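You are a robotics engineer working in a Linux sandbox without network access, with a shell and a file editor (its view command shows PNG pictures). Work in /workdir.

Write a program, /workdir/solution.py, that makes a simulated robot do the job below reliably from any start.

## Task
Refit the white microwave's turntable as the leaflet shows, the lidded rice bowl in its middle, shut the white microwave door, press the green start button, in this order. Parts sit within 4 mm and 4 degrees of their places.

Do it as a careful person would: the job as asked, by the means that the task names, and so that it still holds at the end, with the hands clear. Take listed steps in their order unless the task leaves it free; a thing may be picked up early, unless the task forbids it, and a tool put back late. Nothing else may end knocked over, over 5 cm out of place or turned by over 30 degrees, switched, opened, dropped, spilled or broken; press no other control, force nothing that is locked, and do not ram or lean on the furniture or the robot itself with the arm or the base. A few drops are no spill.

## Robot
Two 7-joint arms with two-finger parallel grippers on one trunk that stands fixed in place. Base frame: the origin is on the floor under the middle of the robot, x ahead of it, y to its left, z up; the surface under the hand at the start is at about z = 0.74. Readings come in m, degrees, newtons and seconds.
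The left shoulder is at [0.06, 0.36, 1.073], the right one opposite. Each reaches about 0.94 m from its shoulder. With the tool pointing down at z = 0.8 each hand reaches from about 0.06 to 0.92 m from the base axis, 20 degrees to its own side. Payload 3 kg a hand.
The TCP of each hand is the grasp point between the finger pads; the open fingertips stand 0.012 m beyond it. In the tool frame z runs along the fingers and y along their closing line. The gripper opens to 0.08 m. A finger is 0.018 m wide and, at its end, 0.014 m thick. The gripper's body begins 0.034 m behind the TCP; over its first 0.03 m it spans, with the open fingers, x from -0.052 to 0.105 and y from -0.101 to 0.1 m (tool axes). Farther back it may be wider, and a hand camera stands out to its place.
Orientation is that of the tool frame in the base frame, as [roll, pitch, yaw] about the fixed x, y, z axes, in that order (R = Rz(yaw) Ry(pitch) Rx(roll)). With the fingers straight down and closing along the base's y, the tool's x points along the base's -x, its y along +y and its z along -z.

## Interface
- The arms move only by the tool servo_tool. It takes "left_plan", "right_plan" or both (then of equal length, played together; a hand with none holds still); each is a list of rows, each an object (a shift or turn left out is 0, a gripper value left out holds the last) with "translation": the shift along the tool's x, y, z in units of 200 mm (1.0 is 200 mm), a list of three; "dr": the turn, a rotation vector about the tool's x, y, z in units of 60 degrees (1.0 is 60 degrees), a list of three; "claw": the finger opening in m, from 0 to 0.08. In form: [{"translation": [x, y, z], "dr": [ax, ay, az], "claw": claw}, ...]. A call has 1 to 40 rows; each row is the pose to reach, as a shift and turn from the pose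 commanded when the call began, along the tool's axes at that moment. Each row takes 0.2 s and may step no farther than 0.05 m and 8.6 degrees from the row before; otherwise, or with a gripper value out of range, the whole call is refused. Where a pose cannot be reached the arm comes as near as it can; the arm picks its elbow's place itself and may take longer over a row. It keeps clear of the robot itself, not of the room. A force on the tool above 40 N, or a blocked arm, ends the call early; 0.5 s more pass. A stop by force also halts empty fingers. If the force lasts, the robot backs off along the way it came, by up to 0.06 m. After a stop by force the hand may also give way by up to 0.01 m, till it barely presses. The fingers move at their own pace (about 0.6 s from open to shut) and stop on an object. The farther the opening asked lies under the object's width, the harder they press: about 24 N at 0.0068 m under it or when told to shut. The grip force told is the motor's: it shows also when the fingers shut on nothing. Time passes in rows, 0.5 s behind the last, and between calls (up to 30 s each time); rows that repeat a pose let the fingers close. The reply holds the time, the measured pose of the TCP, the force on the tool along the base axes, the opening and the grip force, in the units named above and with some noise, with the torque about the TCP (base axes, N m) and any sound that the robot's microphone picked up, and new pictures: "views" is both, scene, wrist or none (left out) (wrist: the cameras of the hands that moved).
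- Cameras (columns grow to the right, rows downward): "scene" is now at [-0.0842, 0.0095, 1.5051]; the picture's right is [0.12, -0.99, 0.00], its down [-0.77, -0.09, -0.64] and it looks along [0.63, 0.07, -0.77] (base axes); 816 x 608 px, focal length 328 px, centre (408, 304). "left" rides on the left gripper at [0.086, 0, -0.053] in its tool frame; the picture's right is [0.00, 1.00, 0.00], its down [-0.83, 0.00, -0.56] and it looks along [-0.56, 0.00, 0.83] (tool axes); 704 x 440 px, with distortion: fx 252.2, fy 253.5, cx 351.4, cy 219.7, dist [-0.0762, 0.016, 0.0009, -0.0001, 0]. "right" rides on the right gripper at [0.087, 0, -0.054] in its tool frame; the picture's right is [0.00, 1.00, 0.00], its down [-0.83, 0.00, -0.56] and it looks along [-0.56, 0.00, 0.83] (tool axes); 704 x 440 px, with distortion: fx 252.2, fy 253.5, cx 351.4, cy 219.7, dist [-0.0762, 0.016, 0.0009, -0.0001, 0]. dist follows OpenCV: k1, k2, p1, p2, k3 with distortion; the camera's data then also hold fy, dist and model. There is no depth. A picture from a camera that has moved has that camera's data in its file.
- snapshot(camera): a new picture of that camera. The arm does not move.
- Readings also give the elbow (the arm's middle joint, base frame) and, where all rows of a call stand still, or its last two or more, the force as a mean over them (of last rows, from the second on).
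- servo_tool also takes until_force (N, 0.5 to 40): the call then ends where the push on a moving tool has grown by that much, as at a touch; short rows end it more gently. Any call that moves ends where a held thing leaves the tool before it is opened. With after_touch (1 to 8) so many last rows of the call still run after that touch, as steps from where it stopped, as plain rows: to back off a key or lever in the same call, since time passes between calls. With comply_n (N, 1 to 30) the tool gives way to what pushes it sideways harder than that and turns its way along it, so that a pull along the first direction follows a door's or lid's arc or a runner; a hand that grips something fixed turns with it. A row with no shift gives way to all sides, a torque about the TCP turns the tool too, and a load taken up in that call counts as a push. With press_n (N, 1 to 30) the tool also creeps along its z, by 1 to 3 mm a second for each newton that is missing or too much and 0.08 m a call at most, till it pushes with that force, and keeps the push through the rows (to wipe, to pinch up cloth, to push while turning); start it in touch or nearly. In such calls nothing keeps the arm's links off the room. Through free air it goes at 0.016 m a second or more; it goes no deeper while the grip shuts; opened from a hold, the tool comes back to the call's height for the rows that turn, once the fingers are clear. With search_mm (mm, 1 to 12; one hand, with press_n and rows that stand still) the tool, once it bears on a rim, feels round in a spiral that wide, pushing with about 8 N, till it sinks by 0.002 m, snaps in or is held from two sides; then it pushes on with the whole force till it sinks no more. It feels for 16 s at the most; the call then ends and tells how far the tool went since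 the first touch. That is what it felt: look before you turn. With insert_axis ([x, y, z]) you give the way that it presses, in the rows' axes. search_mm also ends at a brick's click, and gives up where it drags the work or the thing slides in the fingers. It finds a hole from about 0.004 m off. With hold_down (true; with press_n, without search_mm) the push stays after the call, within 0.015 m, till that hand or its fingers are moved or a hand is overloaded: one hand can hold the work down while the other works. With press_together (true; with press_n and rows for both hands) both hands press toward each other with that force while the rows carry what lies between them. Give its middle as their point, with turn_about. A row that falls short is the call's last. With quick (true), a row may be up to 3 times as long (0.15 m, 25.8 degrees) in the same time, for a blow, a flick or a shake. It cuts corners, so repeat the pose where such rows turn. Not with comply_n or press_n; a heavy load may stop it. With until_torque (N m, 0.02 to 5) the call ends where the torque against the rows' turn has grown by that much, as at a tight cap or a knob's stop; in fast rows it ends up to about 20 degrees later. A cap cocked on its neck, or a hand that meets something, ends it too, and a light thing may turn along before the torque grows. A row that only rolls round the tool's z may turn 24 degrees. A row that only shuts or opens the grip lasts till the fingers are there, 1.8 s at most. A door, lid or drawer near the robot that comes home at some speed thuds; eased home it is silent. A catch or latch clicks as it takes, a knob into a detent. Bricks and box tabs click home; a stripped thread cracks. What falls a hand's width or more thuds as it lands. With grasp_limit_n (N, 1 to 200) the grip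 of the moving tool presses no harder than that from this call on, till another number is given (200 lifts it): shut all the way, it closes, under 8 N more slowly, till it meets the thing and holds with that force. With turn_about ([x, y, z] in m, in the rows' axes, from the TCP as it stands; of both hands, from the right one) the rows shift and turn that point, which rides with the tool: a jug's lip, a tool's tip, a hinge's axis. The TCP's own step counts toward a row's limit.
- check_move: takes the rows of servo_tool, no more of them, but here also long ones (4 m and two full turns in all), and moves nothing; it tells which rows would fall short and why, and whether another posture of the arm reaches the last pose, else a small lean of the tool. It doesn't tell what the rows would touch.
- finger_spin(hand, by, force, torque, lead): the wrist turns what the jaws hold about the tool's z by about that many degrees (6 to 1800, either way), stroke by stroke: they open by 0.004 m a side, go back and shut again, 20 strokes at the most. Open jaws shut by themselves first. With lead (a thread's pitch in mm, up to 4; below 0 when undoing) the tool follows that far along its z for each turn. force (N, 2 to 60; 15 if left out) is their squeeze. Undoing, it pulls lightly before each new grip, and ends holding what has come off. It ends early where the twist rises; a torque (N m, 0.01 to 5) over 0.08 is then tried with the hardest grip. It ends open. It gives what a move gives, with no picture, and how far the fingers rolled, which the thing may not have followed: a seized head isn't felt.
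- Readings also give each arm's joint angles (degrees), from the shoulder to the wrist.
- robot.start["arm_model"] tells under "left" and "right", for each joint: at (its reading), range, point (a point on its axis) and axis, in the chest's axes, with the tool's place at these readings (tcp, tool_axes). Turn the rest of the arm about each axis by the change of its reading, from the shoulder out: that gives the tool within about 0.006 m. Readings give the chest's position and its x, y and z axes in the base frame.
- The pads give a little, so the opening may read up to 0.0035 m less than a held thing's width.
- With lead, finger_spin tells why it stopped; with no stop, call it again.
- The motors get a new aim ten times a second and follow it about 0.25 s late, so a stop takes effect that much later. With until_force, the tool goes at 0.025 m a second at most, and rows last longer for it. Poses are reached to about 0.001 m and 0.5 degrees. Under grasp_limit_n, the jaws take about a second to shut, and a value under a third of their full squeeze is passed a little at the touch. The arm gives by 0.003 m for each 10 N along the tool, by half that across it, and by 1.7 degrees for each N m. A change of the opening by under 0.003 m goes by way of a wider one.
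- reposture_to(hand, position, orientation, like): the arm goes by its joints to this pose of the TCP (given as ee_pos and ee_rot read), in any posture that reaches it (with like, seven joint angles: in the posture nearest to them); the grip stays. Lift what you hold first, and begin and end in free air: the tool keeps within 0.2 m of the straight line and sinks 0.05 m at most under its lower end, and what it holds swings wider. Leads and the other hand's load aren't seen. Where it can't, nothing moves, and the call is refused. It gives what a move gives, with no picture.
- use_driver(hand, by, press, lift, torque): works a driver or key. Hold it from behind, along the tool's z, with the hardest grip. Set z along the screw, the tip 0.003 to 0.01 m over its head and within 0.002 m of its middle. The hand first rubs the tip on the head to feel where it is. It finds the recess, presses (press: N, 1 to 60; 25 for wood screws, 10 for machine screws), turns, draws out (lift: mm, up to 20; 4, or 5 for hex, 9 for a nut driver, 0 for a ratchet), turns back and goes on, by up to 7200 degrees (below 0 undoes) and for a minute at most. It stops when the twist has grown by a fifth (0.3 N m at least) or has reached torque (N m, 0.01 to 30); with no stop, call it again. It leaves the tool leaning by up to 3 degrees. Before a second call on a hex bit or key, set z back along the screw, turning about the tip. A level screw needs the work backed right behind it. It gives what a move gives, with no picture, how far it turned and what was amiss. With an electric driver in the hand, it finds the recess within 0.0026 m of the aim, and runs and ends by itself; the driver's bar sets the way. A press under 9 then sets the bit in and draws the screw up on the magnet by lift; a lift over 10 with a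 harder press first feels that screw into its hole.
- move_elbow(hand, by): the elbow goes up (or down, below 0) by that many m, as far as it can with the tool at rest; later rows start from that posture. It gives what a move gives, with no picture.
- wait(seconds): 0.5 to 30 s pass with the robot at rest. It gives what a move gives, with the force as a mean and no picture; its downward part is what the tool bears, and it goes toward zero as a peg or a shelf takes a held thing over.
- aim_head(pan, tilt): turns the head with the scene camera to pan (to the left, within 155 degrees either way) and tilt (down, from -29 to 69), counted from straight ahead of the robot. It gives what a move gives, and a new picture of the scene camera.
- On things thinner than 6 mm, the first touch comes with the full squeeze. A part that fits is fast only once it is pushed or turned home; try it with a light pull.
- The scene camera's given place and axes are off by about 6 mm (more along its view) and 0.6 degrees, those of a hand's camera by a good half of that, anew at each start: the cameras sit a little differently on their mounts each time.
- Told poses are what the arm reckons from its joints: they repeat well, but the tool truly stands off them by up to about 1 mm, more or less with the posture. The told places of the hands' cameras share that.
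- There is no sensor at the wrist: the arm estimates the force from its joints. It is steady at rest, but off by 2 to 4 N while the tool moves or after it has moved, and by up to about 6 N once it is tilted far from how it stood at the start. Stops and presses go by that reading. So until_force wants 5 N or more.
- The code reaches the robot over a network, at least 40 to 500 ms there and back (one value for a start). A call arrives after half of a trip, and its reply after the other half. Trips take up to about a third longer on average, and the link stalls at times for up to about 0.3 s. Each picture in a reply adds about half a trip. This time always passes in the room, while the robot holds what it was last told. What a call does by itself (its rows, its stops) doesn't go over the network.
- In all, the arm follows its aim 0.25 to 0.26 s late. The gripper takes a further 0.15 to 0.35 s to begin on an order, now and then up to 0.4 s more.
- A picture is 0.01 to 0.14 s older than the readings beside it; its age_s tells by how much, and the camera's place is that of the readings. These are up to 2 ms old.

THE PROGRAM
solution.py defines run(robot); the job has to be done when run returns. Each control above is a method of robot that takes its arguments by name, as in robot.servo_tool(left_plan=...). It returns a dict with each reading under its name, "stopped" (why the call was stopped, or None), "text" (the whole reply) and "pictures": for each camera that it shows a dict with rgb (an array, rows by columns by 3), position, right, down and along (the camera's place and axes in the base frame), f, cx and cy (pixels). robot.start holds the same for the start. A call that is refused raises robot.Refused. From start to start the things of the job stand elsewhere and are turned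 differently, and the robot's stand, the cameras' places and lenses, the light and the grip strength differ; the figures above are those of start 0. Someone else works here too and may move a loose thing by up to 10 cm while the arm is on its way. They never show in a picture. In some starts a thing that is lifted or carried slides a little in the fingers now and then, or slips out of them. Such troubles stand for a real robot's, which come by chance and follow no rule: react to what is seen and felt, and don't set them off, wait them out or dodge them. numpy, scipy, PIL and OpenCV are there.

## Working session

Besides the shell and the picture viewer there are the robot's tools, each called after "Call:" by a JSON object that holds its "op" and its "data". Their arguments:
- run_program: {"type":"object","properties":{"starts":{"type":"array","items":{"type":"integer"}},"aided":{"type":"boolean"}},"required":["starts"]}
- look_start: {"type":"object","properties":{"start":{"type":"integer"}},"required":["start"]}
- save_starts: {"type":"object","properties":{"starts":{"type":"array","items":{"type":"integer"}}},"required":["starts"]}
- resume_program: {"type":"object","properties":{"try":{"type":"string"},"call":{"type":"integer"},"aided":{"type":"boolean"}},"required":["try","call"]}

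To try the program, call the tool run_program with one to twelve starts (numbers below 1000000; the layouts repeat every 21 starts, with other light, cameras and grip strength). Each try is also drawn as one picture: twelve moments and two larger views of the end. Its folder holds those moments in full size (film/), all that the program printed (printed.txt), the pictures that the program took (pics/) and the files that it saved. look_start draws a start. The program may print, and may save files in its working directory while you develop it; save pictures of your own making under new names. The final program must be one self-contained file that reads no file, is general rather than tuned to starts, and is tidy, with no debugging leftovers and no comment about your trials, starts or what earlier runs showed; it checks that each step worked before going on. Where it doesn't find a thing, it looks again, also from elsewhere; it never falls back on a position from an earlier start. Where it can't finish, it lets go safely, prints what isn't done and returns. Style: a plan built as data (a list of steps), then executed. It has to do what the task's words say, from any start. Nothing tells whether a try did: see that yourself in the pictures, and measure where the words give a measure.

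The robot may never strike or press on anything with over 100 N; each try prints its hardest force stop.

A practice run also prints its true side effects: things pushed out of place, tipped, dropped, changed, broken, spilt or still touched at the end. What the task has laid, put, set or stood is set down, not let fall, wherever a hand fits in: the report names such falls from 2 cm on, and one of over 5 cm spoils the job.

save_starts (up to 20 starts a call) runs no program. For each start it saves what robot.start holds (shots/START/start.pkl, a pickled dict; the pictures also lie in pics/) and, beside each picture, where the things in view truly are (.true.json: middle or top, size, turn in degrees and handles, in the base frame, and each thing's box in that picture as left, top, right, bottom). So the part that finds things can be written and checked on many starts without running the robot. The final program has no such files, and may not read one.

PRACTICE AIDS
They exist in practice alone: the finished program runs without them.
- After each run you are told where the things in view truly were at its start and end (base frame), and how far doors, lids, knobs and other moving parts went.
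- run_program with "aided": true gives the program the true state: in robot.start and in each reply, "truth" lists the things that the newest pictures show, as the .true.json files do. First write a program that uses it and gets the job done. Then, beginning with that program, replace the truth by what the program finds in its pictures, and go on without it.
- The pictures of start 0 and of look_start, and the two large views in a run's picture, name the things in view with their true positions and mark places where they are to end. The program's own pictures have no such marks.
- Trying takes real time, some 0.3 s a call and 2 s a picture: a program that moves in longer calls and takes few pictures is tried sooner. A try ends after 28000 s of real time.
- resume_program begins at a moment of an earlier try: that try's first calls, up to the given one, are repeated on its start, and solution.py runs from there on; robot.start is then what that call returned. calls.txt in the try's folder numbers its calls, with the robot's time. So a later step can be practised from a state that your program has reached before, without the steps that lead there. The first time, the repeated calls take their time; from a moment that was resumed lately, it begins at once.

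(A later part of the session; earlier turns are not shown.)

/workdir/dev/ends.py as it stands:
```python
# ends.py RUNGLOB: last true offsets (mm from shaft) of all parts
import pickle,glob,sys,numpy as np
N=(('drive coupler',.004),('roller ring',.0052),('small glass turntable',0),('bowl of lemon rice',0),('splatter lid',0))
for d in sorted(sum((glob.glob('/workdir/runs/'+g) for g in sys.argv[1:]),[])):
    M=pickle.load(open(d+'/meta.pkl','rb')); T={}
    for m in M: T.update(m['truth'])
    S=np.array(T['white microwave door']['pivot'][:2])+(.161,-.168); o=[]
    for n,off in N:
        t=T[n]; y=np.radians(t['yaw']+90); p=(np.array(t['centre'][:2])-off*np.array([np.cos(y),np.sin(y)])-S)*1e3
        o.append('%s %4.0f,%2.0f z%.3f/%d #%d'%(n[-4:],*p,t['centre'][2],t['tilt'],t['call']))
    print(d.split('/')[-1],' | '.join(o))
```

```bash
cd /workdir/dev; python3 ends.py '056_*'; grep -v '^  #' ../runs/056_start91/log.txt | cut -c1-200 | head -150
```

```text
056_start100 pler    0,-1 z0.789/0 #286 | ring   -0, 0 z0.789/0 #286 | able    0,-1 z0.800/0 #286 | rice   -2,-1 z0.828/0 #286 |  lid   -2,-1 z0.867/0 #286
056_start84 pler   -1,-0 z0.789/0 #244 | ring   -0,-0 z0.789/0 #244 | able   -1, 0 z0.800/0 #244 | rice    2, 0 z0.828/0 #244 |  lid    2, 0 z0.867/0 #244
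056_start85 pler    0,-1 z0.789/0 #263 | ring   -1,-0 z0.789/0 #263 | able    3,-1 z0.800/0 #263 | rice    3, 1 z0.828/0 #263 |  lid    3, 1 z0.867/0 #263
056_start86 pler   -1,-0 z0.789/0 #269 | ring   -0,-2 z0.789/0 #269 | able   -2,-1 z0.800/0 #269 | rice   -1,-1 z0.828/0 #269 |  lid   -1,-2 z0.867/0 #269
056_start87 pler    0,-1 z0.789/0 #295 | ring   -0,-1 z0.789/0 #295 | able    0,-0 z0.800/0 #295 | rice    1,-0 z0.828/0 #295 |  lid    1,-0 z0.867/0 #295
056_start88 pler   -1,-0 z0.789/0 #225 | ring   -0,-1 z0.789/0 #225 | able   -3,-1 z0.800/0 #225 | rice   -1,-1 z0.828/0 #225 |  lid   -2,-1 z0.867/0 #225
056_start89 pler    0,-1 z0.789/0 #277 | ring    1,-2 z0.789/0 #277 | able   -1, 1 z0.800/0 #277 | rice    1, 1 z0.828/0 #277 |  lid    0, 1 z0.867/0 #277
056_start90 pler   -1,-0 z0.789/0 #273 | ring   -0,-0 z0.789/0 #273 | able    1, 1 z0.800/0 #273 | rice    2, 1 z0.828/0 #273 |  lid    2, 1 z0.867/0 #273
056_start91 pler -124,-39 z0.746/0 #195 | ring -202,55 z0.747/0 #195 | able -122,-441 z0.784/0 #195 | rice -289,-134 z0.767/0 #195 |  lid -225,-267 z0.758/0 #195
056_start92 pler    0, 1 z0.789/0 #259 | ring   -0, 1 z0.789/0 #259 | able    2, 0 z0.800/0 #259 | rice    2, 1 z0.828/0 #259 |  lid    2, 1 z0.867/0 #259
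056_start97 pler    0, 0 z0.789/0 #313 | ring    1, 1 z0.789/0 #313 | able   -1,-2 z0.800/0 #313 | rice    2, 1 z0.828/0 #313 |  lid    2, 1 z0.867/0 #313
056_start98 pler   -0,-0 z0.789/0 #280 | ring    1,-0 z0.789/0 #280 | able    1, 0 z0.800/0 #280 | rice    0,-1 z0.828/0 #280 |  lid   -1,-1 z0.867/0 #280
== find the microwave
STATE 0 call 12 t 24.9 (array([-1. , -2.1,  0.1]), np.float64(0.45))
== find the parts
survey roller ring [-0.2024  0.0536  0.74  ] 8 0.71 ERR [ 2.2  3.  -0.1] -1 true [-0.205  0.051  0.74 ] yaw 8 tilt 0
survey glass turntable [-0.1178 -0.4418  0.78  ] 5 0.56 ERR [ 1.7  2.2 -0.1] 5 true [-0.12  -0.444  0.78 ] yaw 0 tilt 0
survey rice bowl [-0.2886 -0.1363  0.74  ] 0 0.78 ERR [0.3 2.  0.4] -0 true [-0.289 -0.138  0.74 ] yaw 0 tilt 0
survey lid [-0.2228 -0.269   0.74  ] 0 0.78 ERR [ 1.1  1.8 -0.1] -0 true [-0.224 -0.271  0.74 ] yaw 0 tilt 0
survey drive coupler [-0.1456 -0.0418  0.7412] 9 0.77 ERR [0.4 1.7 1.1] 0 true [-0.146 -0.044  0.74 ] yaw 8 tilt 0
STATE 1 call 14 t 27.9 
== put the drive coupler on the shaft
survey roller ring [-0.2024  0.0535  0.74  ] 8 0.71 ERR [ 2.2  2.9 -0.1] -0 true [-0.205  0.051  0.74 ] yaw 8 tilt 0
survey glass turntable [-0.118  -0.4416  0.78  ] 6 0.55 ERR [ 1.5  2.4 -0.1] 5 true [-0.12  -0.444  0.78 ] yaw 0 tilt 0
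survey rice bowl [-0.2885 -0.1362  0.74  ] 0 0.78 ERR [0.4 2.1 0.4] -0 true [-0.289 -0.138  0.74 ] yaw 0 tilt 0
survey lid [-0.2229 -0.2689  0.74  ] 0 0.78 ERR [ 1.   1.9 -0.1] -0 true [-0.224 -0.271  0.74 ] yaw 0 tilt 0
survey drive coupler [-0.1459 -0.0419  0.7409] 8 0.76 ERR [0.1 1.7 0.8] 0 true [-0.146 -0.044  0.74 ] yaw 8 tilt 0
trip right h-9 d68 w 0.03 drag [-0.02 -0.02] to [-0.34 -0.04  0.74] 0 cost 15.6 7s
trip right h-9 d52 w 0.03 drag [-0.02 -0.02] to [-0.22 -0.16  0.74] 0 cost 12.8 11s
confirm [-0.003  -0.0013  0.    ] 0.72 ERR [-2.8  0.4  0.8] 0 true [-0.146 -0.044  0.74 ] yaw 8 tilt 0
confirm [-0.0027 -0.0008  0.    ] 0.54 ERR [-5.  -0.3  0.8] -1 true [-0.146 -0.044  0.74 ] yaw 8 tilt 0
put the drive coupler on the shaft: the fingers missed the drive coupler
survey roller ring [-0.2014  0.0552  0.74  ] 8 0.7 ERR [ 2.1  3.6 -0.1] -0 true [-0.204  0.052  0.74 ] yaw 8 tilt 0
survey glass turntable [-0.1176 -0.4421  0.78  ] 6 0.57 ERR [ 1.9  1.9 -0.1] 5 true [-0.12  -0.444  0.78 ] yaw 0 tilt 0
survey rice bowl [-0.2881 -0.1362  0.74  ] 0 0.78 ERR [0.8 2.1 0.4] -0 true [-0.289 -0.138  0.74 ] yaw 0 tilt 0
survey lid [-0.2225 -0.269   0.74  ] 0 0.79 ERR [ 1.4  1.8 -0.1] -0 true [-0.224 -0.271  0.74 ] yaw 0 tilt 0
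survey drive coupler [-0.2691  0.1213  0.74  ] 33 0.35 ERR [-144.1  163.3   -0.1] -52 true [-0.125 -0.042  0.74 ] yaw 85 tilt 0
survey roller ring [-0.2019  0.0546  0.74  ] 8 0.72 ERR [ 1.6  2.9 -0.1] -0 true [-0.204  0.052  0.74 ] yaw 8 tilt 0
survey glass turntable [-0.118  -0.4406  0.78  ] 8 0.36 ERR [ 1.5  3.4 -0.1] 8 true [-0.12  -0.444  0.78 ] yaw 0 tilt 0
survey rice bowl [-0.2886 -0.1364  0.74  ] 0 0.74 ERR [0.3 2.  0.4] -0 true [-0.289 -0.138  0.74 ] yaw 0 tilt 0
survey lid [-0.2232 -0.268   0.74  ] 0 0.71 ERR [ 0.7  2.8 -0.1] -0 true [-0.224 -0.271  0.74 ] yaw 0 tilt 0
survey drive coupler [-0.27    0.1214  0.74  ] 28 0.35 ERR [-145.   163.4   -0.1] -57 true [-0.125 -0.042  0.74 ] yaw 85 tilt 0
survey roller ring [-0.2013  0.0556  0.74  ] 8 0.66 ERR [ 2.3  3.9 -0.1] -0 true [-0.204  0.052  0.74 ] yaw 8 tilt 0
survey glass turntable [-0.117  -0.4435  0.78  ] 3 0.67 ERR [ 2.5  0.5 -0.1] 3 true [-0.12  -0.444  0.78 ] yaw 0 tilt 0
survey rice bowl [-0.2874 -0.1356  0.74  ] 0 0.69 ERR [1.5 2.7 0.4] -0 true [-0.289 -0.138  0.74 ] yaw 0 tilt 0
survey lid [-0.2221 -0.2693  0.74  ] 0 0.8 ERR [ 1.7  1.5 -0.1] -0 true [-0.224 -0.271  0.74 ] yaw 0 tilt 0
inspect drive coupler [ 0.0571 -0.101   0.783 ] 17 0.36 ERR [182.1 -59.   42.9] 52 true [-0.125 -0.042  0.74 ] yaw 85 tilt 0
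survey roller ring [-0.2014  0.0549  0.74  ] 8 0.63 ERR [ 2.2  3.3 -0.1] -0 true [-0.204  0.052  0.74 ] yaw 8 tilt 0
survey glass turntable [-0.1181 -0.4425  0.78  ] 1 0.49 ERR [ 1.4  1.5 -0.1] 1 true [-0.12  -0.444  0.78 ] yaw 0 tilt 0
survey rice bowl [-0.2882 -0.1368  0.74  ] 0 0.78 ERR [0.7 1.5 0.4] -0 true [-0.289 -0.138  0.74 ] yaw 0 tilt 0
survey lid [-0.2225 -0.2689  0.74  ] 0 0.77 ERR [ 1.4  1.9 -0.1] -0 true [-0.224 -0.271  0.74 ] yaw 0 tilt 0
inspect drive coupler [ 0.1102 -0.1075  0.7827] -23 0.44 ERR [235.8 -65.5  42.6] 11 true [-0.125 -0.042  0.74 ] yaw 85 tilt 0
survey roller ring [-0.1945  0.0556  0.7322] 5 0.6 ERR [ 8.7  4.6 -7.9] -4 true [-0.204  0.052  0.74 ] yaw 8 tilt 0
survey glass turntable [-0.1172 -0.4425  0.78  ] 1 0.79 ERR [ 2.3  1.5 -0.1] 1 true [-0.12  -0.444  0.78 ] yaw 0 tilt 0
survey rice bowl [-0.2869 -0.1354  0.74  ] 0 0.2 ERR [2.  3.  0.4] -0 true [-0.289 -0.138  0.74 ] yaw 0 tilt 0
survey lid [-0.222  -0.2689  0.74  ] 0 0.73 ERR [ 1.9  1.9 -0.1] -0 true [-0.224 -0.271  0.74 ] yaw 0 tilt 0
survey drive coupler [-0.143  -0.0465  0.74  ] 57 0.28 ERR [-18.   -4.5  -0.1] -28 true [-0.125 -0.042  0.74 ] yaw 85 tilt 0
inspect drive coupler [-0.1131 -0.089   0.783 ] -4 0.41 ERR [ 11.9 -47.   42.9] 30 true [-0.125 -0.042  0.74 ] yaw 85 tilt 0
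put the drive coupler on the shaft: the drive coupler was not found
survey roller ring [-0.2013  0.0554  0.74  ] 8 0.7 ERR [ 2.3  3.8 -0.1] -0 true [-0.204  0.052  0.74 ] yaw 8 tilt 0
survey glass turntable [-0.1175 -0.4417  0.78  ] 6 0.56 ERR [ 2.   2.3 -0.1] 6 true [-0.12  -0.444  0.78 ] yaw 0 tilt 0
survey rice bowl [-0.288  -0.1359  0.74  ] 0 0.78 ERR [0.9 2.4 0.4] -0 true [-0.289 -0.138  0.74 ] yaw 0 tilt 0
survey lid [-0.2223 -0.2688  0.74  ] 0 0.79 ERR [ 1.5  2.  -0.1] -0 true [-0.224 -0.271  0.74 ] yaw 0 tilt 0
survey drive coupler [-0.2563  0.1372  0.74  ] 16 0.34 ERR [-131.3  179.3   -0.1] 51 true [-0.125 -0.042  0.74 ] yaw 85 tilt 0
survey roller ring [-0.2018  0.0547  0.74  ] 8 0.71 ERR [ 1.8  3.  -0.1] -0 true [-0.204  0.052  0.74 ] yaw 8 tilt 0
survey glass turntable [-0.1183 -0.442   0.78  ] -1 0.45 ERR [ 1.2  2.  -0.1] -1 true [-0.12  -0.444  0.78 ] yaw 0 tilt 0
survey rice bowl [-0.2883 -0.1364  0.74  ] 0 0.74 ERR [0.6 1.9 0.4] -0 true [-0.289 -0.138  0.74 ] yaw 0 tilt 0
survey lid [-0.2229 -0.2682  0.74  ] 0 0.71 ERR [ 1.   2.6 -0.1] -0 true [-0.224 -0.271  0.74 ] yaw 0 tilt 0
survey drive coupler [-0.1023 -0.272   0.74  ] -25 0.35 ERR [  22.7 -230.    -0.1] 9 true [-0.125 -0.042  0.74 ] yaw 85 tilt 0
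survey roller ring [-0.2014  0.056   0.74  ] 8 0.67 ERR [ 2.2  4.4 -0.1] -0 true [-0.204  0.052  0.74 ] yaw 8 tilt 0
survey glass turntable [-0.1172 -0.4433  0.78  ] 2 0.66 ERR [ 2.3  0.7 -0.1] 2 true [-0.12  -0.444  0.78 ] yaw 0 tilt 0
survey rice bowl [-0.2876 -0.1354  0.74  ] 0 0.66 ERR [1.3 2.9 0.4] -0 true [-0.289 -0.138  0.74 ] yaw 0 tilt 0
survey lid [-0.2224 -0.2691  0.74  ] 0 0.79 ERR [ 1.5  1.7 -0.1] -0 true [-0.224 -0.271  0.74 ] yaw 0 tilt 0
survey drive coupler [-0.1483  0.1264  0.739 ] 52 0.42 ERR [-23.1 169.   -1.1] -33 true [-0.125 -0.042  0.74 ] yaw 85 tilt 0
survey roller ring [-0.2016  0.0549  0.74  ] 8 0.64 ERR [ 2.   3.3 -0.1] -0 true [-0.204  0.052  0.74 ] yaw 8 tilt 0
survey glass turntable [-0.1179 -0.4419  0.78  ] 2 0.48 ERR [ 1.6  2.  -0.1] 1 true [-0.12  -0.444  0.78 ] yaw 0 tilt 0
survey rice bowl [-0.2882 -0.1367  0.74  ] 0 0.78 ERR [0.7 1.6 0.4] -0 true [-0.289 -0.138  0.74 ] yaw 0 tilt 0
survey lid [-0.2226 -0.2689  0.74  ] 0 0.77 ERR [ 1.3  2.  -0.1] -0 true [-0.224 -0.271  0.74 ] yaw 0 tilt 0
inspect drive coupler [ 0.1078 -0.1051  0.7832] -25 0.45 ERR [233.4 -63.1  43. ] 9 true [-0.125 -0.042  0.74 ] yaw 85 tilt 0
survey roller ring [-0.1948  0.0534  0.7339] 14 0.5 ERR [ 8.4  2.4 -6.2] 6 true [-0.204  0.052  0.74 ] yaw 8 tilt 0
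survey glass turntable [-0.1173 -0.4426  0.78  ] 2 0.8 ERR [ 2.2  1.4 -0.1] 1 true [-0.12  -0.444  0.78 ] yaw 0 tilt 0
survey rice bowl [-0.2873 -0.1352  0.74  ] 0 0.22 ERR [1.6 3.1 0.4] -0 true [-0.289 -0.138  0.74 ] yaw 0 tilt 0
survey lid [-0.2222 -0.269   0.74  ] 0 0.72 ERR [ 1.7  1.9 -0.1] -0 true [-0.224 -0.271  0.74 ] yaw 0 tilt 0
survey drive coupler [-0.2659 -0.3458  0.74  ] 6 0.3 ERR [-140.8 -303.8   -0.1] 41 true [-0.125 -0.042  0.74 ] yaw 85 tilt 0
inspect drive coupler [0.1033 0.1131 0.783 ] 57 0.42 ERR [228.3 155.2  42.9] -28 true [-0.125 -0.042  0.74 ] yaw 85 tilt 0
put the drive coupler on the shaft: the drive coupler was not found
survey roller ring [-0.2008  0.0555  0.74  ] 8 0.69 ERR [ 2.7  3.8 -0.1] -0 true [-0.204  0.052  0.74 ] yaw 8 tilt 0
survey glass turntable [-0.1174 -0.4421  0.78  ] 6 0.57 ERR [ 2.1  1.9 -0.1] 6 true [-0.12  -0.444  0.78 ] yaw 0 tilt 0
survey rice bowl [-0.2877 -0.1361  0.74  ] 0 0.78 ERR [1.2 2.2 0.4] -0 true [-0.289 -0.138  0.74 ] yaw 0 tilt 0
survey lid [-0.222 -0.269  0.74 ] 0 0.79 ERR [ 1.8  1.8 -0.1] -0 true [-0.224 -0.271  0.74 ] yaw 0 tilt 0
survey drive coupler [-0.2691  0.1208  0.74  ] 34 0.37 ERR [-144.   162.8   -0.1] -52 true [-0.125 -0.042  0.74 ] yaw 85 tilt 0
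survey roller ring [-0.2019  0.0542  0.74  ] 8 0.71 ERR [ 1.7  2.5 -0.1] -0 true [-0.204  0.052  0.74 ] yaw 8 tilt 0
survey glass turntable [-0.1181 -0.4416  0.78  ] -2 0.45 ERR [ 1.4  2.4 -0.1] -3 true [-0.12  -0.444  0.78 ] yaw 0 tilt 0
survey rice bowl [-0.2884 -0.1368  0.74  ] 0 0.75 ERR [0.5 1.6 0.4] -0 true [-0.289 -0.138  0.74 ] yaw 0 tilt 0
survey lid [-0.223  -0.2686  0.74  ] 0 0.71 ERR [ 0.9  2.2 -0.1] -0 true [-0.224 -0.271  0.74 ] yaw 0 tilt 0
survey drive coupler [-0.2701  0.121   0.74  ] 26 0.36 ERR [-145.1  163.    -0.1] -59 true [-0.125 -0.042  0.74 ] yaw 85 tilt 0
survey roller ring [-0.2009  0.056   0.74  ] 8 0.64 ERR [ 2.6  4.4 -0.1] -0 true [-0.204  0.052  0.74 ] yaw 8 tilt 0
survey glass turntable [-0.1166 -0.4434  0.78  ] 3 0.67 ERR [ 2.9  0.6 -0.1] 2 true [-0.12  -0.444  0.78 ] yaw 0 tilt 0
survey rice bowl [-0.287  -0.1353  0.74  ] 0 0.68 ERR [1.9 3.  0.4] -0 true [-0.289 -0.138  0.74 ] yaw 0 tilt 0
survey lid [-0.2218 -0.2692  0.74  ] 0 0.8 ERR [ 2.   1.6 -0.1] -0 true [-0.224 -0.271  0.74 ] yaw 0 tilt 0
survey drive coupler [-0.1425  0.1221  0.74  ] 48 0.39 ERR [-17.5 164.1  -0.1] -37 true [-0.125 -0.042  0.74 ] yaw 85 tilt 0
survey roller ring [-0.2016  0.0549  0.74  ] 8 0.64 ERR [ 2.   3.2 -0.1] -1 true [-0.204  0.052  0.74 ] yaw 8 tilt 0
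survey glass turntable [-0.118  -0.4417  0.78  ] 2 0.49 ERR [ 1.5  2.2 -0.1] 2 true [-0.12  -0.444  0.78 ] yaw 0 tilt 0
survey rice bowl [-0.2883 -0.1367  0.74  ] 0 0.78 ERR [0.6 1.6 0.4] -0 true [-0.289 -0.138  0.74 ] yaw 0 tilt 0
survey lid [-0.2227 -0.2688  0.74  ] 0 0.77 ERR [ 1.2  2.  -0.1] -0 true [-0.224 -0.271  0.74 ] yaw 0 tilt 0
inspect drive coupler [0.1139 0.0885 0.7783] 38 0.59 ERR [240.1 131.2  38. ] -48 true [-0.125 -0.042  0.74 ] yaw 85 tilt 0
trip NONE [0.114 0.089 0.778] 38 tilt 13
trip NONE [0.114 0.089 0.778] 38 tilt 13
put the drive coupler on the shaft: there was no free way to fetch the drive coupler
inspect drive coupler [-0.1132  0.0946  0.783 ] -1 0.4 ERR [ 11.8 136.6  42.9] 34 true [-0.125 -0.042  0.74 ] yaw 85 tilt 0
survey roller ring [-0.201   0.0553  0.74  ] 8 0.7 ERR [ 2.6  3.6 -0.1] -0 true [-0.204  0.052  0.74 ] yaw 8 tilt 0
survey glass turntable [-0.1173 -0.442   0.78  ] 6 0.57 ERR [ 2.2  2.  -0.1] 6 true [-0.12  -0.444  0.78 ] yaw 0 tilt 0
survey rice bowl [-0.2876 -0.136   0.74  ] 0 0.78 ERR [1.3 2.3 0.4] -0 true [-0.289 -0.138  0.74 ] yaw 0 tilt 0
survey lid [-0.2221 -0.2688  0.74  ] 0 0.79 ERR [ 1.8  2.  -0.1] -0 true [-0.224 -0.271  0.74 ] yaw 0 tilt 0
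survey drive coupler [-0.2704  0.1208  0.74  ] 29 0.35 ERR [-145.4  162.9   -0.1] -56 true [-0.125 -0.042  0.74 ] yaw 85 tilt 0
survey roller ring [-0.2016  0.0543  0.74  ] 8 0.73 ERR [ 2.   2.7 -0.1] -0 true [-0.204  0.052  0.74 ] yaw 8 tilt 0
survey glass turntable [-0.1178 -0.4414  0.78  ] -1 0.44 ERR [ 1.7  2.6 -0.1] -1 true [-0.12  -0.444  0.78 ] yaw 0 tilt 0
survey rice bowl [-0.2882 -0.1365  0.74  ] 0 0.74 ERR [0.8 1.8 0.4] -0 true [-0.289 -0.138  0.74 ] yaw 0 tilt 0
survey lid [-0.2228 -0.2683  0.74  ] 0 0.71 ERR [ 1.1  2.5 -0.1] -0 true [-0.224 -0.271  0.74 ] yaw 0 tilt 0
survey drive coupler [-0.2698  0.1213  0.74  ] 25 0.34 ERR [-144.8  163.4   -0.1] -60 true [-0.125 -0.042  0.74 ] yaw 85 tilt 0
survey roller ring [-0.2015  0.0552  0.74  ] 8 0.66 ERR [ 2.   3.5 -0.1] -0 true [-0.204  0.052  0.74 ] yaw 8 tilt 0
survey glass turntable [-0.1172 -0.4435  0.78  ] 4 0.65 ERR [ 2.3  0.5 -0.1] 3 true [-0.12  -0.444  0.78 ] yaw 0 tilt 0
survey rice bowl [-0.2877 -0.1358  0.74  ] 0 0.71 ERR [1.2 2.6 0.4] -0 true [-0.289 -0.138  0.74 ] yaw 0 tilt 0
survey lid [-0.2224 -0.2695  0.74  ] 0 0.79 ERR [ 1.5  1.4 -0.1] -0 true [-0.224 -0.271  0.74 ] yaw 0 tilt 0
survey drive coupler [-0.1466  0.1243  0.74  ] 51 0.38 ERR [-21.6 166.3  -0.1] -34 true [-0.125 -0.042  0.74 ] yaw 85 tilt 0
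survey roller ring [-0.2016  0.0548  0.74  ] 8 0.66 ERR [ 2.   3.1 -0.1] -0 true [-0.204  0.052  0.74 ] yaw 8 tilt 0
survey glass turntable [-0.1179 -0.442   0.78  ] 2 0.49 ERR [ 1.6  2.  -0.1] 1 true [-0.12  -0.444  0.78 ] yaw 0 tilt 0
survey rice bowl [-0.2883 -0.1369  0.74  ] 0 0.78 ERR [0.6 1.4 0.4] -0 true [-0.289 -0.138  0.74 ] yaw 0 tilt 0
survey lid [-0.2226 -0.2689  0.74  ] 0 0.77 ERR [ 1.3  1.9 -0.1] -0 true [-0.224 -0.271  0.74 ] yaw 0 tilt 0
survey drive coupler [-0.1475  0.1255  0.74  ] 53 0.42 ERR [-22.5 167.5  -0.1] -32 true [-0.125 -0.042  0.74 ] yaw 85 tilt 0
survey roller ring [-0.2004  0.0569  0.74  ] 8 0.51 ERR [ 3.2  5.3 -0.1] -0 true [-0.204  0.052  0.74 ] yaw 8 tilt 0
survey glass turntable [-0.117  -0.4424  0.78  ] 1 0.78 ERR [ 2.5  1.6 -0.1] 0 true [-0.12  -0.444  0.78 ] yaw 0 tilt 0
survey rice bowl [-0.2869 -0.1349  0.74  ] 0 0.2 ERR [2.  3.4 0.4] -0 true [-0.289 -0.138  0.74 ] yaw 0 tilt 0
survey lid [-0.2219 -0.2686  0.74  ] 0 0.73 ERR [ 1.9  2.2 -0.1] -0 true [-0.224 -0.271  0.74 ] yaw 0 tilt 0
survey drive coupler [-0.2546 -0.2404  0.74  ] -58 0.3 ERR [-129.6 -198.4   -0.1] -23 true [-0.125 -0.042  0.74 ] yaw 85 tilt 0
inspect drive coupler [-0.1053 -0.0858  0.783 ] -17 0.35 ERR [ 19.7 -43.8  42.9] 17 true [-0.125 -0.042  0.74 ] yaw 85 tilt 0
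put the drive coupler on the shaft: the drive coupler was not found
inspect drive coupler [-0.1085 -0.0858  0.783 ] -18 0.47 ERR [ 16.5 -43.8  42.9] 16 true [-0.125 -0.042  0.74 ] yaw 85 tilt 0
survey roller ring [-0.2009  0.055   0.74  ] 8 0.7 ERR [ 2.7  3.4 -0.1] -0 true [-0.204  0.052  0.74 ] yaw 8 tilt 0
survey glass turntable [-0.1173 -0.4423  0.78  ] 7 0.57 ERR [ 2.2  1.7 -0.1] 6 true [-0.12  -0.444  0.78 ] yaw 0 tilt 0
survey rice bowl [-0.2876 -0.1363  0.74  ] 0 0.78 ERR [1.3 2.  0.4] -0 true [-0.289 -0.138  0.74 ] yaw 0 tilt 0
survey lid [-0.2221 -0.2692  0.74  ] 0 0.79 ERR [ 1.8  1.7 -0.1] -0 true [-0.224 -0.271  0.74 ] yaw 0 tilt 0
survey drive coupler [-0.2692  0.1205  0.74  ] 32 0.36 ERR [-144.1  162.5   -0.1] -53 true [-0.125 -0.042  0.74 ] yaw 85 tilt 0
survey roller ring [-0.2017  0.0542  0.74  ] 8 0.71 ERR [ 1.9  2.6 -0.1] -0 true [-0.204  0.052  0.74 ] yaw 8 tilt 0
survey glass turntable [-0.1179 -0.4416  0.78  ] -2 0.42 ERR [ 1.6  2.4 -0.1] -2 true [-0.12  -0.444  0.78 ] yaw 0 tilt 0
survey rice bowl [-0.2883 -0.1366  0.74  ] 0 0.74 ERR [0.6 1.7 0.4] -0 true [-0.289 -0.138  0.74 ] yaw 0 tilt 0
survey lid [-0.2228 -0.2684  0.74  ] 0 0.71 ERR [ 1.1  2.4 -0.1] -0 true [-0.224 -0.271  0.74 ] yaw 0 tilt 0
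survey drive coupler [-0.2696  0.1217  0.74  ] 26 0.34 ERR [-144.5  163.7   -0.1] -60 true [-0.125 -0.042  0.74 ] yaw 85 tilt 0
survey roller ring [-0.2012  0.0559  0.74  ] 8 0.66 ERR [ 2.4  4.2 -0.1] -0 true [-0.204  0.052  0.74 ] yaw 8 tilt 0
survey glass turntable [-0.117  -0.4432  0.78  ] 3 0.66 ERR [ 2.5  0.8 -0.1] 2 true [-0.12  -0.444  0.78 ] yaw 0 tilt 0
survey rice bowl [-0.2873 -0.1353  0.74  ] 0 0.68 ERR [1.6 3.  0.4] -0 true [-0.289 -0.138  0.74 ] yaw 0 tilt 0
survey lid [-0.2222 -0.2691  0.74  ] 0 0.8 ERR [ 1.7  1.7 -0.1] -0 true [-0.224 -0.271  0.74 ] yaw 0 tilt 0
inspect drive coupler [ 0.0563 -0.1008  0.783 ] 20 0.36 ERR [181.3 -58.8  42.9] 54 true [-0.125 -0.042  0.74 ] yaw 85 tilt 0
survey roller ring [-0.2017  0.0549  0.74  ] 8 0.65 ERR [ 1.8  3.3 -0.1] -0 true [-0.204  0.052  0.74 ] yaw 8 tilt 0
survey glass turntable [-0.1181 -0.442   0.78  ] 1 0.48 ERR [ 1.4  2.  -0.1] 1 true [-0.12  -0.444  0.78 ] yaw 0 tilt 0
survey rice bowl [-0.2884 -0.1366  0.74  ] 0 0.78 ERR [0.5 1.7 0.4] -0 true [-0.289 -0.138  0.74 ] yaw 0 tilt 0
survey lid [-0.2227 -0.2686  0.74  ] 0 0.77 ERR [ 1.2  2.2 -0.1] -0 true [-0.224 -0.271  0.74 ] yaw 0 tilt 0
inspect drive coupler [0.0985 0.1064 0.783 ] 55 0.38 ERR [223.5 148.4  42.9] -30 true [-0.125 -0.042  0.74 ] yaw 85 tilt 0
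survey roller ring [-0.1958  0.0556  0.7344] 6 0.56 ERR [ 7.4  4.5 -5.7] -3 true [-0.204  0.052  0.74 ] yaw 8 tilt 0
survey glass turntable [-0.1171 -0.4425  0.78  ] 2 0.78 ERR [ 2.4  1.5 -0.1] 2 true [-0.12  -0.444  0.78 ] yaw 0 tilt 0
survey rice bowl [-0.287 -0.135  0.74 ] 0 0.21 ERR [1.9 3.3 0.4] -0 true [-0.289 -0.138  0.74 ] yaw 0 tilt 0
survey lid [-0.2219 -0.2687  0.74  ] 0 0.72 ERR [ 2.   2.1 -0.1] -0 true [-0.224 -0.271  0.74 ] yaw 0 tilt 0
```

View /workdir/runs/056_start91/film.png

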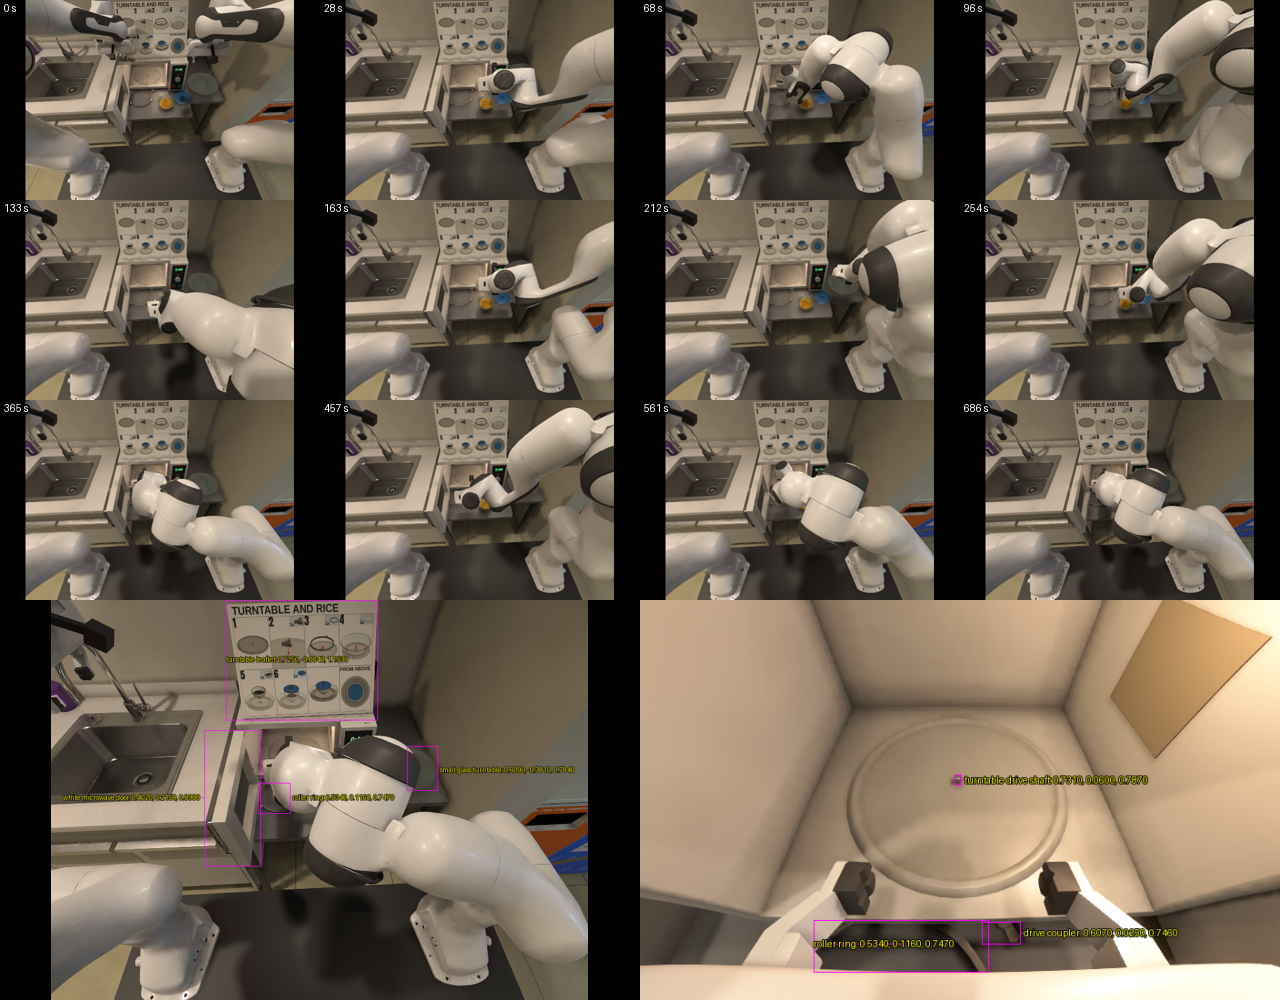

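```bash
cd /workdir/dev; sed -n '/^trip right h-9 d52/,/fingers missed/p' ../runs/056_start91/log.txt | cut -c1-220; grep -n -A14 -E '^trip (right|left)' ../runs/056_start91/log.txt | tail -32 | cut -c1-220; grep -E 'stopped' ../runs/056_start91/log.txt | cut -c1-300; cat lib.py; cat rp.py; ls ../runs/056_start91/pics | head -30
```

```text
trip right h-9 d52 w 0.03 drag [-0.02 -0.02] to [-0.22 -0.16  0.74] 0 cost 12.8 11s
  #17 r serv t63 [-0.3299 -0.1698  1.0003] h-0 d50 F [ 0.5 -1.8  0.6] o0.0801 g0 q [25, -23, 13, 161, -65, 21, -84]  
  #18 r repo t66 [-0.271  -0.0877  0.9301] h8 d67 F [ 1.1 -1.2  1.2] o0.0801 g0 q [38, 4, 1, 142, -40, 18, -7] off 8 
  #19 r repo t68 [-0.1996 -0.0436  0.83  ] h-8 d68 F [ 0.4 -0.1  0.9] o0.0801 g0 q [67, 31, -27, 124, -15, 15, 70] off 0 
  #20 r serv t70 [-0.1589 -0.0443  0.8104] h-9 d68 F [ 0.2 -0.1  1. ] o0.0801 g0 q [60, 37, -23, 117, -13, 15, 65]  
confirm [-0.003  -0.0013  0.    ] 0.72 ERR [-2.8  0.4  0.8] 0 true [-0.146 -0.044  0.74 ] yaw 8 tilt 0
  #22 r serv t75 [-0.1591 -0.0442  0.8104] h-9 d68 F [ 0.4 -0.1  1.1] o0.0441 g0 q [60, 37, -23, 117, -13, 15, 65]  
  #23 r serv t77 [-0.1537 -0.0463  0.773 ] h-9 d68 F [-0.6 -0.8  0.7] o0.0441 g0 q [59, 42, -22, 114, -12, 12, 65]  
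confirm [-0.0027 -0.0008  0.    ] 0.54 ERR [-5.  -0.3  0.8] -1 true [-0.146 -0.044  0.74 ] yaw 8 tilt 0
  #25 r serv t83 [-0.1512 -0.0462  0.7613] h-9 d68 F [ 1.  -1.8  0.9] o0.0441 g0 q [58, 44, -22, 113, -11, 11, 66]  {'stopped': 'stopped in row 6 (right hand): the force on the tool passed its limit at 40 N (the readings
  #26 r serv t87 [-0.1506 -0.0461  0.7616] h-8 d68 F [ 1.4 -2.3  0.5] o0.0000 g9 q [58, 44, -22, 113, -11, 11, 66]  
  #27 r serv t89 [-0.1507 -0.0459  0.7615] h-8 d68 F [ 0.9 -2.2  0.3] o0.0437 g0 q [58, 44, -22, 113, -11, 11, 66]  
  #28 r serv t91 [-0.1597 -0.0438  0.8101] h-9 d68 F [ 0.3 -0.4  0.1] o0.0437 g0 q [61, 37, -23, 117, -13, 15, 65]  
put the drive coupler on the shaft: the fingers missed the drive coupler
25:trip right h-9 d68 w 0.03 drag [-0.02 -0.02] to [-0.34 -0.04  0.74] 0 cost 15.6 7s
26:trip right h-9 d52 w 0.03 drag [-0.02 -0.02] to [-0.22 -0.16  0.74] 0 cost 12.8 11s
27-  #17 r serv t63 [-0.3299 -0.1698  1.0003] h-0 d50 F [ 0.5 -1.8  0.6] o0.0801 g0 q [25, -23, 13, 161, -65, 21, -84]  
28-  #18 r repo t66 [-0.271  -0.0877  0.9301] h8 d67 F [ 1.1 -1.2  1.2] o0.0801 g0 q [38, 4, 1, 142, -40, 18, -7] off 8 
29-  #19 r repo t68 [-0.1996 -0.0436  0.83  ] h-8 d68 F [ 0.4 -0.1  0.9] o0.0801 g0 q [67, 31, -27, 124, -15, 15, 70] off 0 
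30-  #20 r serv t70 [-0.1589 -0.0443  0.8104] h-9 d68 F [ 0.2 -0.1  1. ] o0.0801 g0 q [60, 37, -23, 117, -13, 15, 65]  
31-confirm [-0.003  -0.0013  0.    ] 0.72 ERR [-2.8  0.4  0.8] 0 true [-0.146 -0.044  0.74 ] yaw 8 tilt 0
32-  #22 r serv t75 [-0.1591 -0.0442  0.8104] h-9 d68 F [ 0.4 -0.1  1.1] o0.0441 g0 q [60, 37, -23, 117, -13, 15, 65]  
33-  #23 r serv t77 [-0.1537 -0.0463  0.773 ] h-9 d68 F [-0.6 -0.8  0.7] o0.0441 g0 q [59, 42, -22, 114, -12, 12, 65]  
34-confirm [-0.0027 -0.0008  0.    ] 0.54 ERR [-5.  -0.3  0.8] -1 true [-0.146 -0.044  0.74 ] yaw 8 tilt 0
35-  #25 r serv t83 [-0.1512 -0.0462  0.7613] h-9 d68 F [ 1.  -1.8  0.9] o0.0441 g0 q [58, 44, -22, 113, -11, 11, 66]  {'stopped': 'stopped in row 6 (right hand): the force on the tool passed its limit at 40 N (the readi
36-  #26 r serv t87 [-0.1506 -0.0461  0.7616] h-8 d68 F [ 1.4 -2.3  0.5] o0.0000 g9 q [58, 44, -22, 113, -11, 11, 66]  
37-  #27 r serv t89 [-0.1507 -0.0459  0.7615] h-8 d68 F [ 0.9 -2.2  0.3] o0.0437 g0 q [58, 44, -22, 113, -11, 11, 66]  
38-  #28 r serv t91 [-0.1597 -0.0438  0.8101] h-9 d68 F [ 0.3 -0.4  0.1] o0.0437 g0 q [61, 37, -23, 117, -13, 15, 65]  
39-put the drive coupler on the shaft: the fingers missed the drive coupler
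40-  #29 r serv t93 [-0.1998 -0.0437  0.8098] h-9 d68 F [ 2.  -0.9  0. ] o0.0437 g0 q [67, 34, -27, 123, -14, 13, 70]  
--
277:trip right h61 d48 w 0.0086 drag [0. 0.] to [-0.3   0.08  0.74] 0 cost 7.0 22s
278-  #142 r serv t533 [-0.1698 -0.0401  0.8628] h0 d20 F [ 1.3 -0.5 -1.6] o0.0794 g0 q [104, 59, -65, 117, -108, 14, -3]  
279-  #143 r repo t536 [-0.213  -0.0693  0.9219] h-23 d48 F [-0.4 -1.8 -0.2] o0.0794 g0 q [108, 33, -66, 131, -26, 22, 34] off 1 
280-  #144 r repo t539 [-0.2194 -0.0604  0.8691] h-7 d74 F [ 0.8  0.4 -0.2] o0.0794 g0 q [105, 44, -62, 125, 50, 32, 56] off 1 
281-  #145 r repo t541 [-0.2145  0.0193  0.8261] h61 d48 F [1.1 1.8 0.6] o0.0794 g0 q [99, 52, -55, 118, 125, 39, 76] off 4 
282-  #146 r serv t543 [-0.1355  0.059   0.8264] h60 d48 F [ 0.6  0.7 -0.2] o0.0794 g0 q [88, 61, -54, 101, 118, 40, 86]  
283-moved roller ring [-0.2066  0.0569  0.7338] ERR [-3.   5.2 -6.3] 2 true [-0.204  0.052  0.74 ] yaw 8 tilt 0
284-confirm [ 0.0036 -0.0116  0.    ] 0.3 ERR [ 14.2 126.5  42.9] 34 true [-0.125 -0.042  0.74 ] yaw 85 tilt 0
285-  #148 r serv t546 [-0.1356  0.0589  0.8266] h60 d48 F [ 0.9  1.2 -0.2] o0.0227 g0 q [88, 61, -54, 101, 118, 40, 86]  
286-  #149 r serv t547 [-0.1245  0.0625  0.8081] h59 d48 F [1.9 0.6 1.1] o0.0227 g0 q [86, 64, -52, 97, 120, 39, 86]  
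287-confirm [-0.0068 -0.0038  0.    ] 0.36 ERR [  7.4 122.7  42.9] 37 true [-0.125 -0.042  0.74 ] yaw 85 tilt 0
288-  #151 r serv t550 [-0.1257  0.0641  0.7997] h63 d48 F [1.2 0.4 2.5] o0.0227 g0 q [85, 64, -51, 97, 119, 41, 84]  
289-  #152 r serv t552 [-0.1257  0.064   0.7997] h63 d48 F [1.6 0.7 2.1] o0.0000 g17 q [85, 64, -51, 97, 119, 41, 84]  
290-  #153 r serv t554 [-0.1257  0.064   0.7997] h63 d48 F [1.5 0.4 2.1] o0.0231 g0 q [85, 64, -51, 97, 119, 41, 84]  
291-  #154 r serv t556 [-0.1353  0.0595  0.8255] h61 d48 F [2.8 0.8 0.3] o0.0231 g0 q [88, 61, -53, 101, 118, 40, 86]  
  #25 r serv t83 [-0.1512 -0.0462  0.7613] h-9 d68 F [ 1.  -1.8  0.9] o0.0441 g0 q [58, 44, -22, 113, -11, 11, 66]  {'stopped': 'stopped in row 6 (right hand): the force on the tool passed its limit at 40 N (the readings are from after the stop); the commanded pose is now the measured one'}
import sys,os,json,glob,pickle,re
from PIL import Image
D='/workdir/dev/'
exec(''.join(open(f).read() for f in sorted(glob.glob(D+'[a-h]_*.py'))))
np.set_printoptions(precision=4,suppress=True,linewidth=200)
def load(s): return pickle.load(open(f'/workdir/shots/{s}/start.pkl','rb'))
def truth(s):
    o={}
    for f in glob.glob(f'/workdir/shots/{s%21}/pics/*.true.json'):
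        for t in json.load(open(f))['things']: o[t['name']]=t
    return o
def shaft(s): return np.array(truth(s)['white microwave door']['pivot'])*[1,1,0]+[.161,-.168,0]
def pic(f):
    f=f.replace('.png',''); d=json.load(open(f+'.json')); d['rgb']=np.array(Image.open(f+'.png').convert('RGB')); return d
def campose(d): return Pose.from_axes(d['position'],[d['right'],d['down'],d['along']])
def toolpose(st,h): return Pose(st[h+'_ee_pos'],Rotation.from_euler('xyz',st[h+'_ee_rot'],degrees=True).as_matrix())
def draw(view,items,zoom=3,pad=25,gamma=.8,size=None):
    pts=[view.project(p.apply(o)).mean(1) for o,p in items]
    H,W=view.rgb.shape[:2]
    lo=np.clip(pts[0].min(0)-pad,0,[W-20,H-20]).astype(int); hi=np.clip(pts[0].max(0)+pad,lo+20,[W,H]).astype(int)
    if size: zoom=min(size[0]/(hi-lo)[0],size[1]/(hi-lo)[1])
    im=view.rgb[lo[1]:hi[1],lo[0]:hi[0]]; im=(255*np.clip(im/np.percentile(im,99.8),0,1)**gamma).astype(np.uint8)
    im=cv2.resize(im,None,fx=zoom,fy=zoom,interpolation=cv2.INTER_CUBIC)
    for P,c in zip(pts,[(255,0,0),(0,255,0),(0,0,255),(255,0,255),(0,255,255),(255,255,0)]*3):
        for u in (P-lo+.5)*zoom-.5:
            if np.abs(u).max()<5000: cv2.circle(im,(int(round(u[0])),int(round(u[1]))),1,c,-1)
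    return im
def ortho(view,o,a,b,na,nb,res):
    P=np.array(o)+np.arange(na)[None,:,None]*res*np.array(a)+np.arange(nb)[:,None,None]*res*np.array(b)
    return cv2.remap(view.rgb,view.project(P),None,cv2.INTER_CUBIC).clip(0,255).astype(np.uint8)
def sheet(ims,cols,out='/tmp/a.png',labels=None):
    h=max(i.shape[0] for i in ims); w=max(i.shape[1] for i in ims)
    S=np.zeros((h*-(-len(ims)//cols),w*cols,3),np.uint8)
    for k,i in enumerate(ims):
        S[k//cols*h:k//cols*h+i.shape[0],k%cols*w:k%cols*w+i.shape[1]]=i
        if labels: cv2.putText(S,str(labels[k]),(k%cols*w+3,k//cols*h+13),0,.45,(255,255,0),1)
    Image.fromarray(S).save(out)
def views(run):
    run=glob.glob('/workdir/runs/'+run)[0]; M=pickle.load(open(run+'/meta.pkl','rb'))
    fs=[f for f in sorted(glob.glob(run+'/pics/*.png'),key=lambda f:int(os.path.basename(f).split('_')[0])) if not os.path.basename(f).startswith('000')][-len(M):]
    out=[]
    for m,f in zip(M,fs):
        assert m['hand'] in f
        d=pic(f); v=View(d,Pose(*m['camera']),scr(Pose(*m['tool']),m['opening'])); v.m=m; v.tool=Pose(*m['tool']); v.base=Pose(*m['base']); v.told=campose(d); v.call=m['call']; v.d=d; v.start=int(run.split('start')[-1].split('_')[0]); out.append(v)
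    return out
NAMES={COUPLER:('drive coupler',.006),RING:('roller ring',.007),PLATE:('small glass turntable',.004),BOWL:('bowl of lemon rice',.0275),LID:('splatter lid',.018)}
def recal(run):
    """views in the true room frame, mounts fitted anew"""
    V=views(run); E={}
    for v in V:
        h=v.m['hand']; T=v.base.inverse()*v.tool; v.camera=T.inverse()*v.told
        if h not in E:
            sp=(.012,.001); E[h]=search(v,pad_outline(v.m['opening']),Pose([0,0,0]),grid(x=sp,y=sp,z=sp),(.003,.003,.004,.4,.4,.4),blur=2.0,tries=2)[0].inverse()
        v.base=Pose(-shaft(v.start)); v.tool=v.base*T; v.camera=v.tool*E[h]*v.camera; v.screens=scr(v.tool,v.m['opening'])
    return V
def true_pose(v,part):
    n,h=NAMES[part]; t=v.m['truth'].get(n)
    if t is None: return None
    yaw=t['yaw']+90; off={COUPLER:.004,RING:.0052}.get(part,0)
    return v.base*level(np.array(t['centre'])-UP*h-off*heading(yaw),yaw)
def cached():
    out=[]
    for r,L in pickle.load(open('/tmp/A.pkl','rb')).items():
        for d,p,R,m,tp,tR,s in L:
            v=View(d,Pose(p,R),scr(Pose(tp,tR),m['opening'])); v.m=m; v.tool=Pose(tp,tR); v.start=s; v.base=Pose(-shaft(s)); v.call=m['call']; out.append(v)
    return out
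def offline(s):
    class R: start=load(s%21)
    c=Cell(R); c.stand_at(Pose(-shaft(s))); T=truth(s)
    class V: m={'truth':T}; base=c.base
    for p in PARTS:
        P=true_pose(V,p)
        if P: c.places[p]=P
    for a in c.arms:
        c.readings[a.name+'_joint angles']=PARKED
    return c
def hd(P):
    z=P.R[:,2]; return 'h%.0f d%.0f'%(np.degrees(np.arctan2(z[1],z[0])),np.degrees(np.arcsin(-z[2])))
def worst(ob,balls,way):
    way=dense(way,.012); B=carried(balls,np.array([k.p for k in way]),np.array([k.R for k in way]))
    g=ob.gap(B[:,:,None]); i,j=np.unravel_index(g.argmin(),g.shape); return '%.1fmm ball %s at %s'%(g.min()*1e3,balls[j].round(3),B[i,j,:3].round(3))
def armlimit(arm,way,ob):
    room,q=arm.plan(way,ob)
    if q is None: return 'no plan'
    Q=q[None]; g=(9,); sl=(99,)
    for k,P in enumerate(dense(way)):
        Q,_=arm.chain.approach(Q,P,3); L=arm.chain.links(Q)[0]; G=ob.gap(L[:,None]); S=np.minimum(Q[0]-arm.chain.low,arm.chain.high-Q[0])
        if G.min()<g[0]: g=(round(float(G.min()),3),int(G.argmin()),L[G.argmin(),:3].round(2),k)
        if S.min()<sl[0]: sl=(round(float(S.min()),1),'j%d'%(S.argmin()+1),k,Q[0].round())
    return room.round(3),g,sl,len(dense(way))
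def scr(T,o): return Obstacles(np.concatenate([FURNITURE,OPEN_DOOR]),np.empty((0,4)),placed(finger_balls(o+.01)+(0,0,0,.002),T))
def deaths(arm,way,ob,n=6):
    Q=arm.chain.postures(way[-1]); W=dense(way[::-1]); out=[]
    for k,P in enumerate(W):
        if not len(Q): break
        Q,m=arm.chain.approach(Q,P,2); L=arm.chain.links(Q); G=ob.gap(L[:,:,None]); S=np.minimum(Q-arm.chain.low,arm.chain.high-Q)
        dead=(G.min(1)<0)|(S.min(1)<-1)|(m>.01)
        for i in np.where(dead)[0]: out.append('   %d/%d %s q%s %s'%(k,len(W),P.p.round(2),Q[i].round().astype(int).tolist(),'link %d %s'%(G[i].argmin(),L[i,G[i].argmin(),:3].round(2)) if G[i].min()<0 else 'j%d'%(S[i].argmin()+1) if S[i].min()<-1 else 'miss'))
        Q=Q[~dead]
    print(arm.name,'alive',len(Q),'of',len(Q)+len(out)); print('\n'.join(out[-n:]))
def dumped(n):
    d=pickle.load(open('/tmp/st%d.pkl'%n,'rb')); c=offline(d['S']); c.readings.update(d['readings']); by={p.name:p for p in PARTS}
    c.places={by[k]:Pose(*P) for k,P in d['places'].items()}
    if d.get('load'): a=getattr(c,d['arm']); a.load=by[d['load']]; a.hold=Pose(*d['hold'])
    return c,d
import pickle,glob,sys,numpy as np
def P(t,off):
    y=np.radians(t['yaw']+90); return np.array(t['centre'][:2])-off*np.array([np.cos(y),np.sin(y)])
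for d in sorted(sum((glob.glob('/workdir/runs/'+g) for g in sys.argv[1:]),[])):
    try: M=pickle.load(open(d+'/meta.pkl','rb'))
    except Exception: continue
    T={}; out=[]; last=None; S=None
    for m in M:
        T.update(m['truth'])
        if 'white microwave door' in T: S=np.array(T['white microwave door']['pivot'][:2])+(.161,-.168)
        p,r=T.get('small glass turntable'),T.get('roller ring')
        if S is None or not p or not r or np.linalg.norm(P(r,0)-S)>.03: continue
        s='R%d,%d'%tuple(np.round((P(r,.0052)-S)*1e3))
        if np.linalg.norm(P(p,0)-S)<.04: s+=' P%d,%d/%d'%(*np.round((P(p,0)-S)*1e3),p['tilt'])
        elif m['load']=='roller ring': continue
        if s!=last: out.append(s)
        last=s; yaw=(r['yaw']+150)%120-60
    if out: print(d.split('/')[-1],'yaw%d'%yaw,' | '.join(out[:int(__import__('os').environ.get('N',8))]))
000_left.json
000_left.png
000_right.json
000_right.png
000_scene.json
000_scene.png
004_left.json
004_left.png
005_right.json
005_right.png
008_right.json
008_right.png
013_right.json
013_right.png
015_right.json
015_right.png
018_right.json
018_right.png
021_right.json
021_right.png
028_right.json
028_right.png
032_right.json
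032_right.png
046_right.json
046_right.png
049_right.json
049_right.png
055_right.json
055_right.png
```

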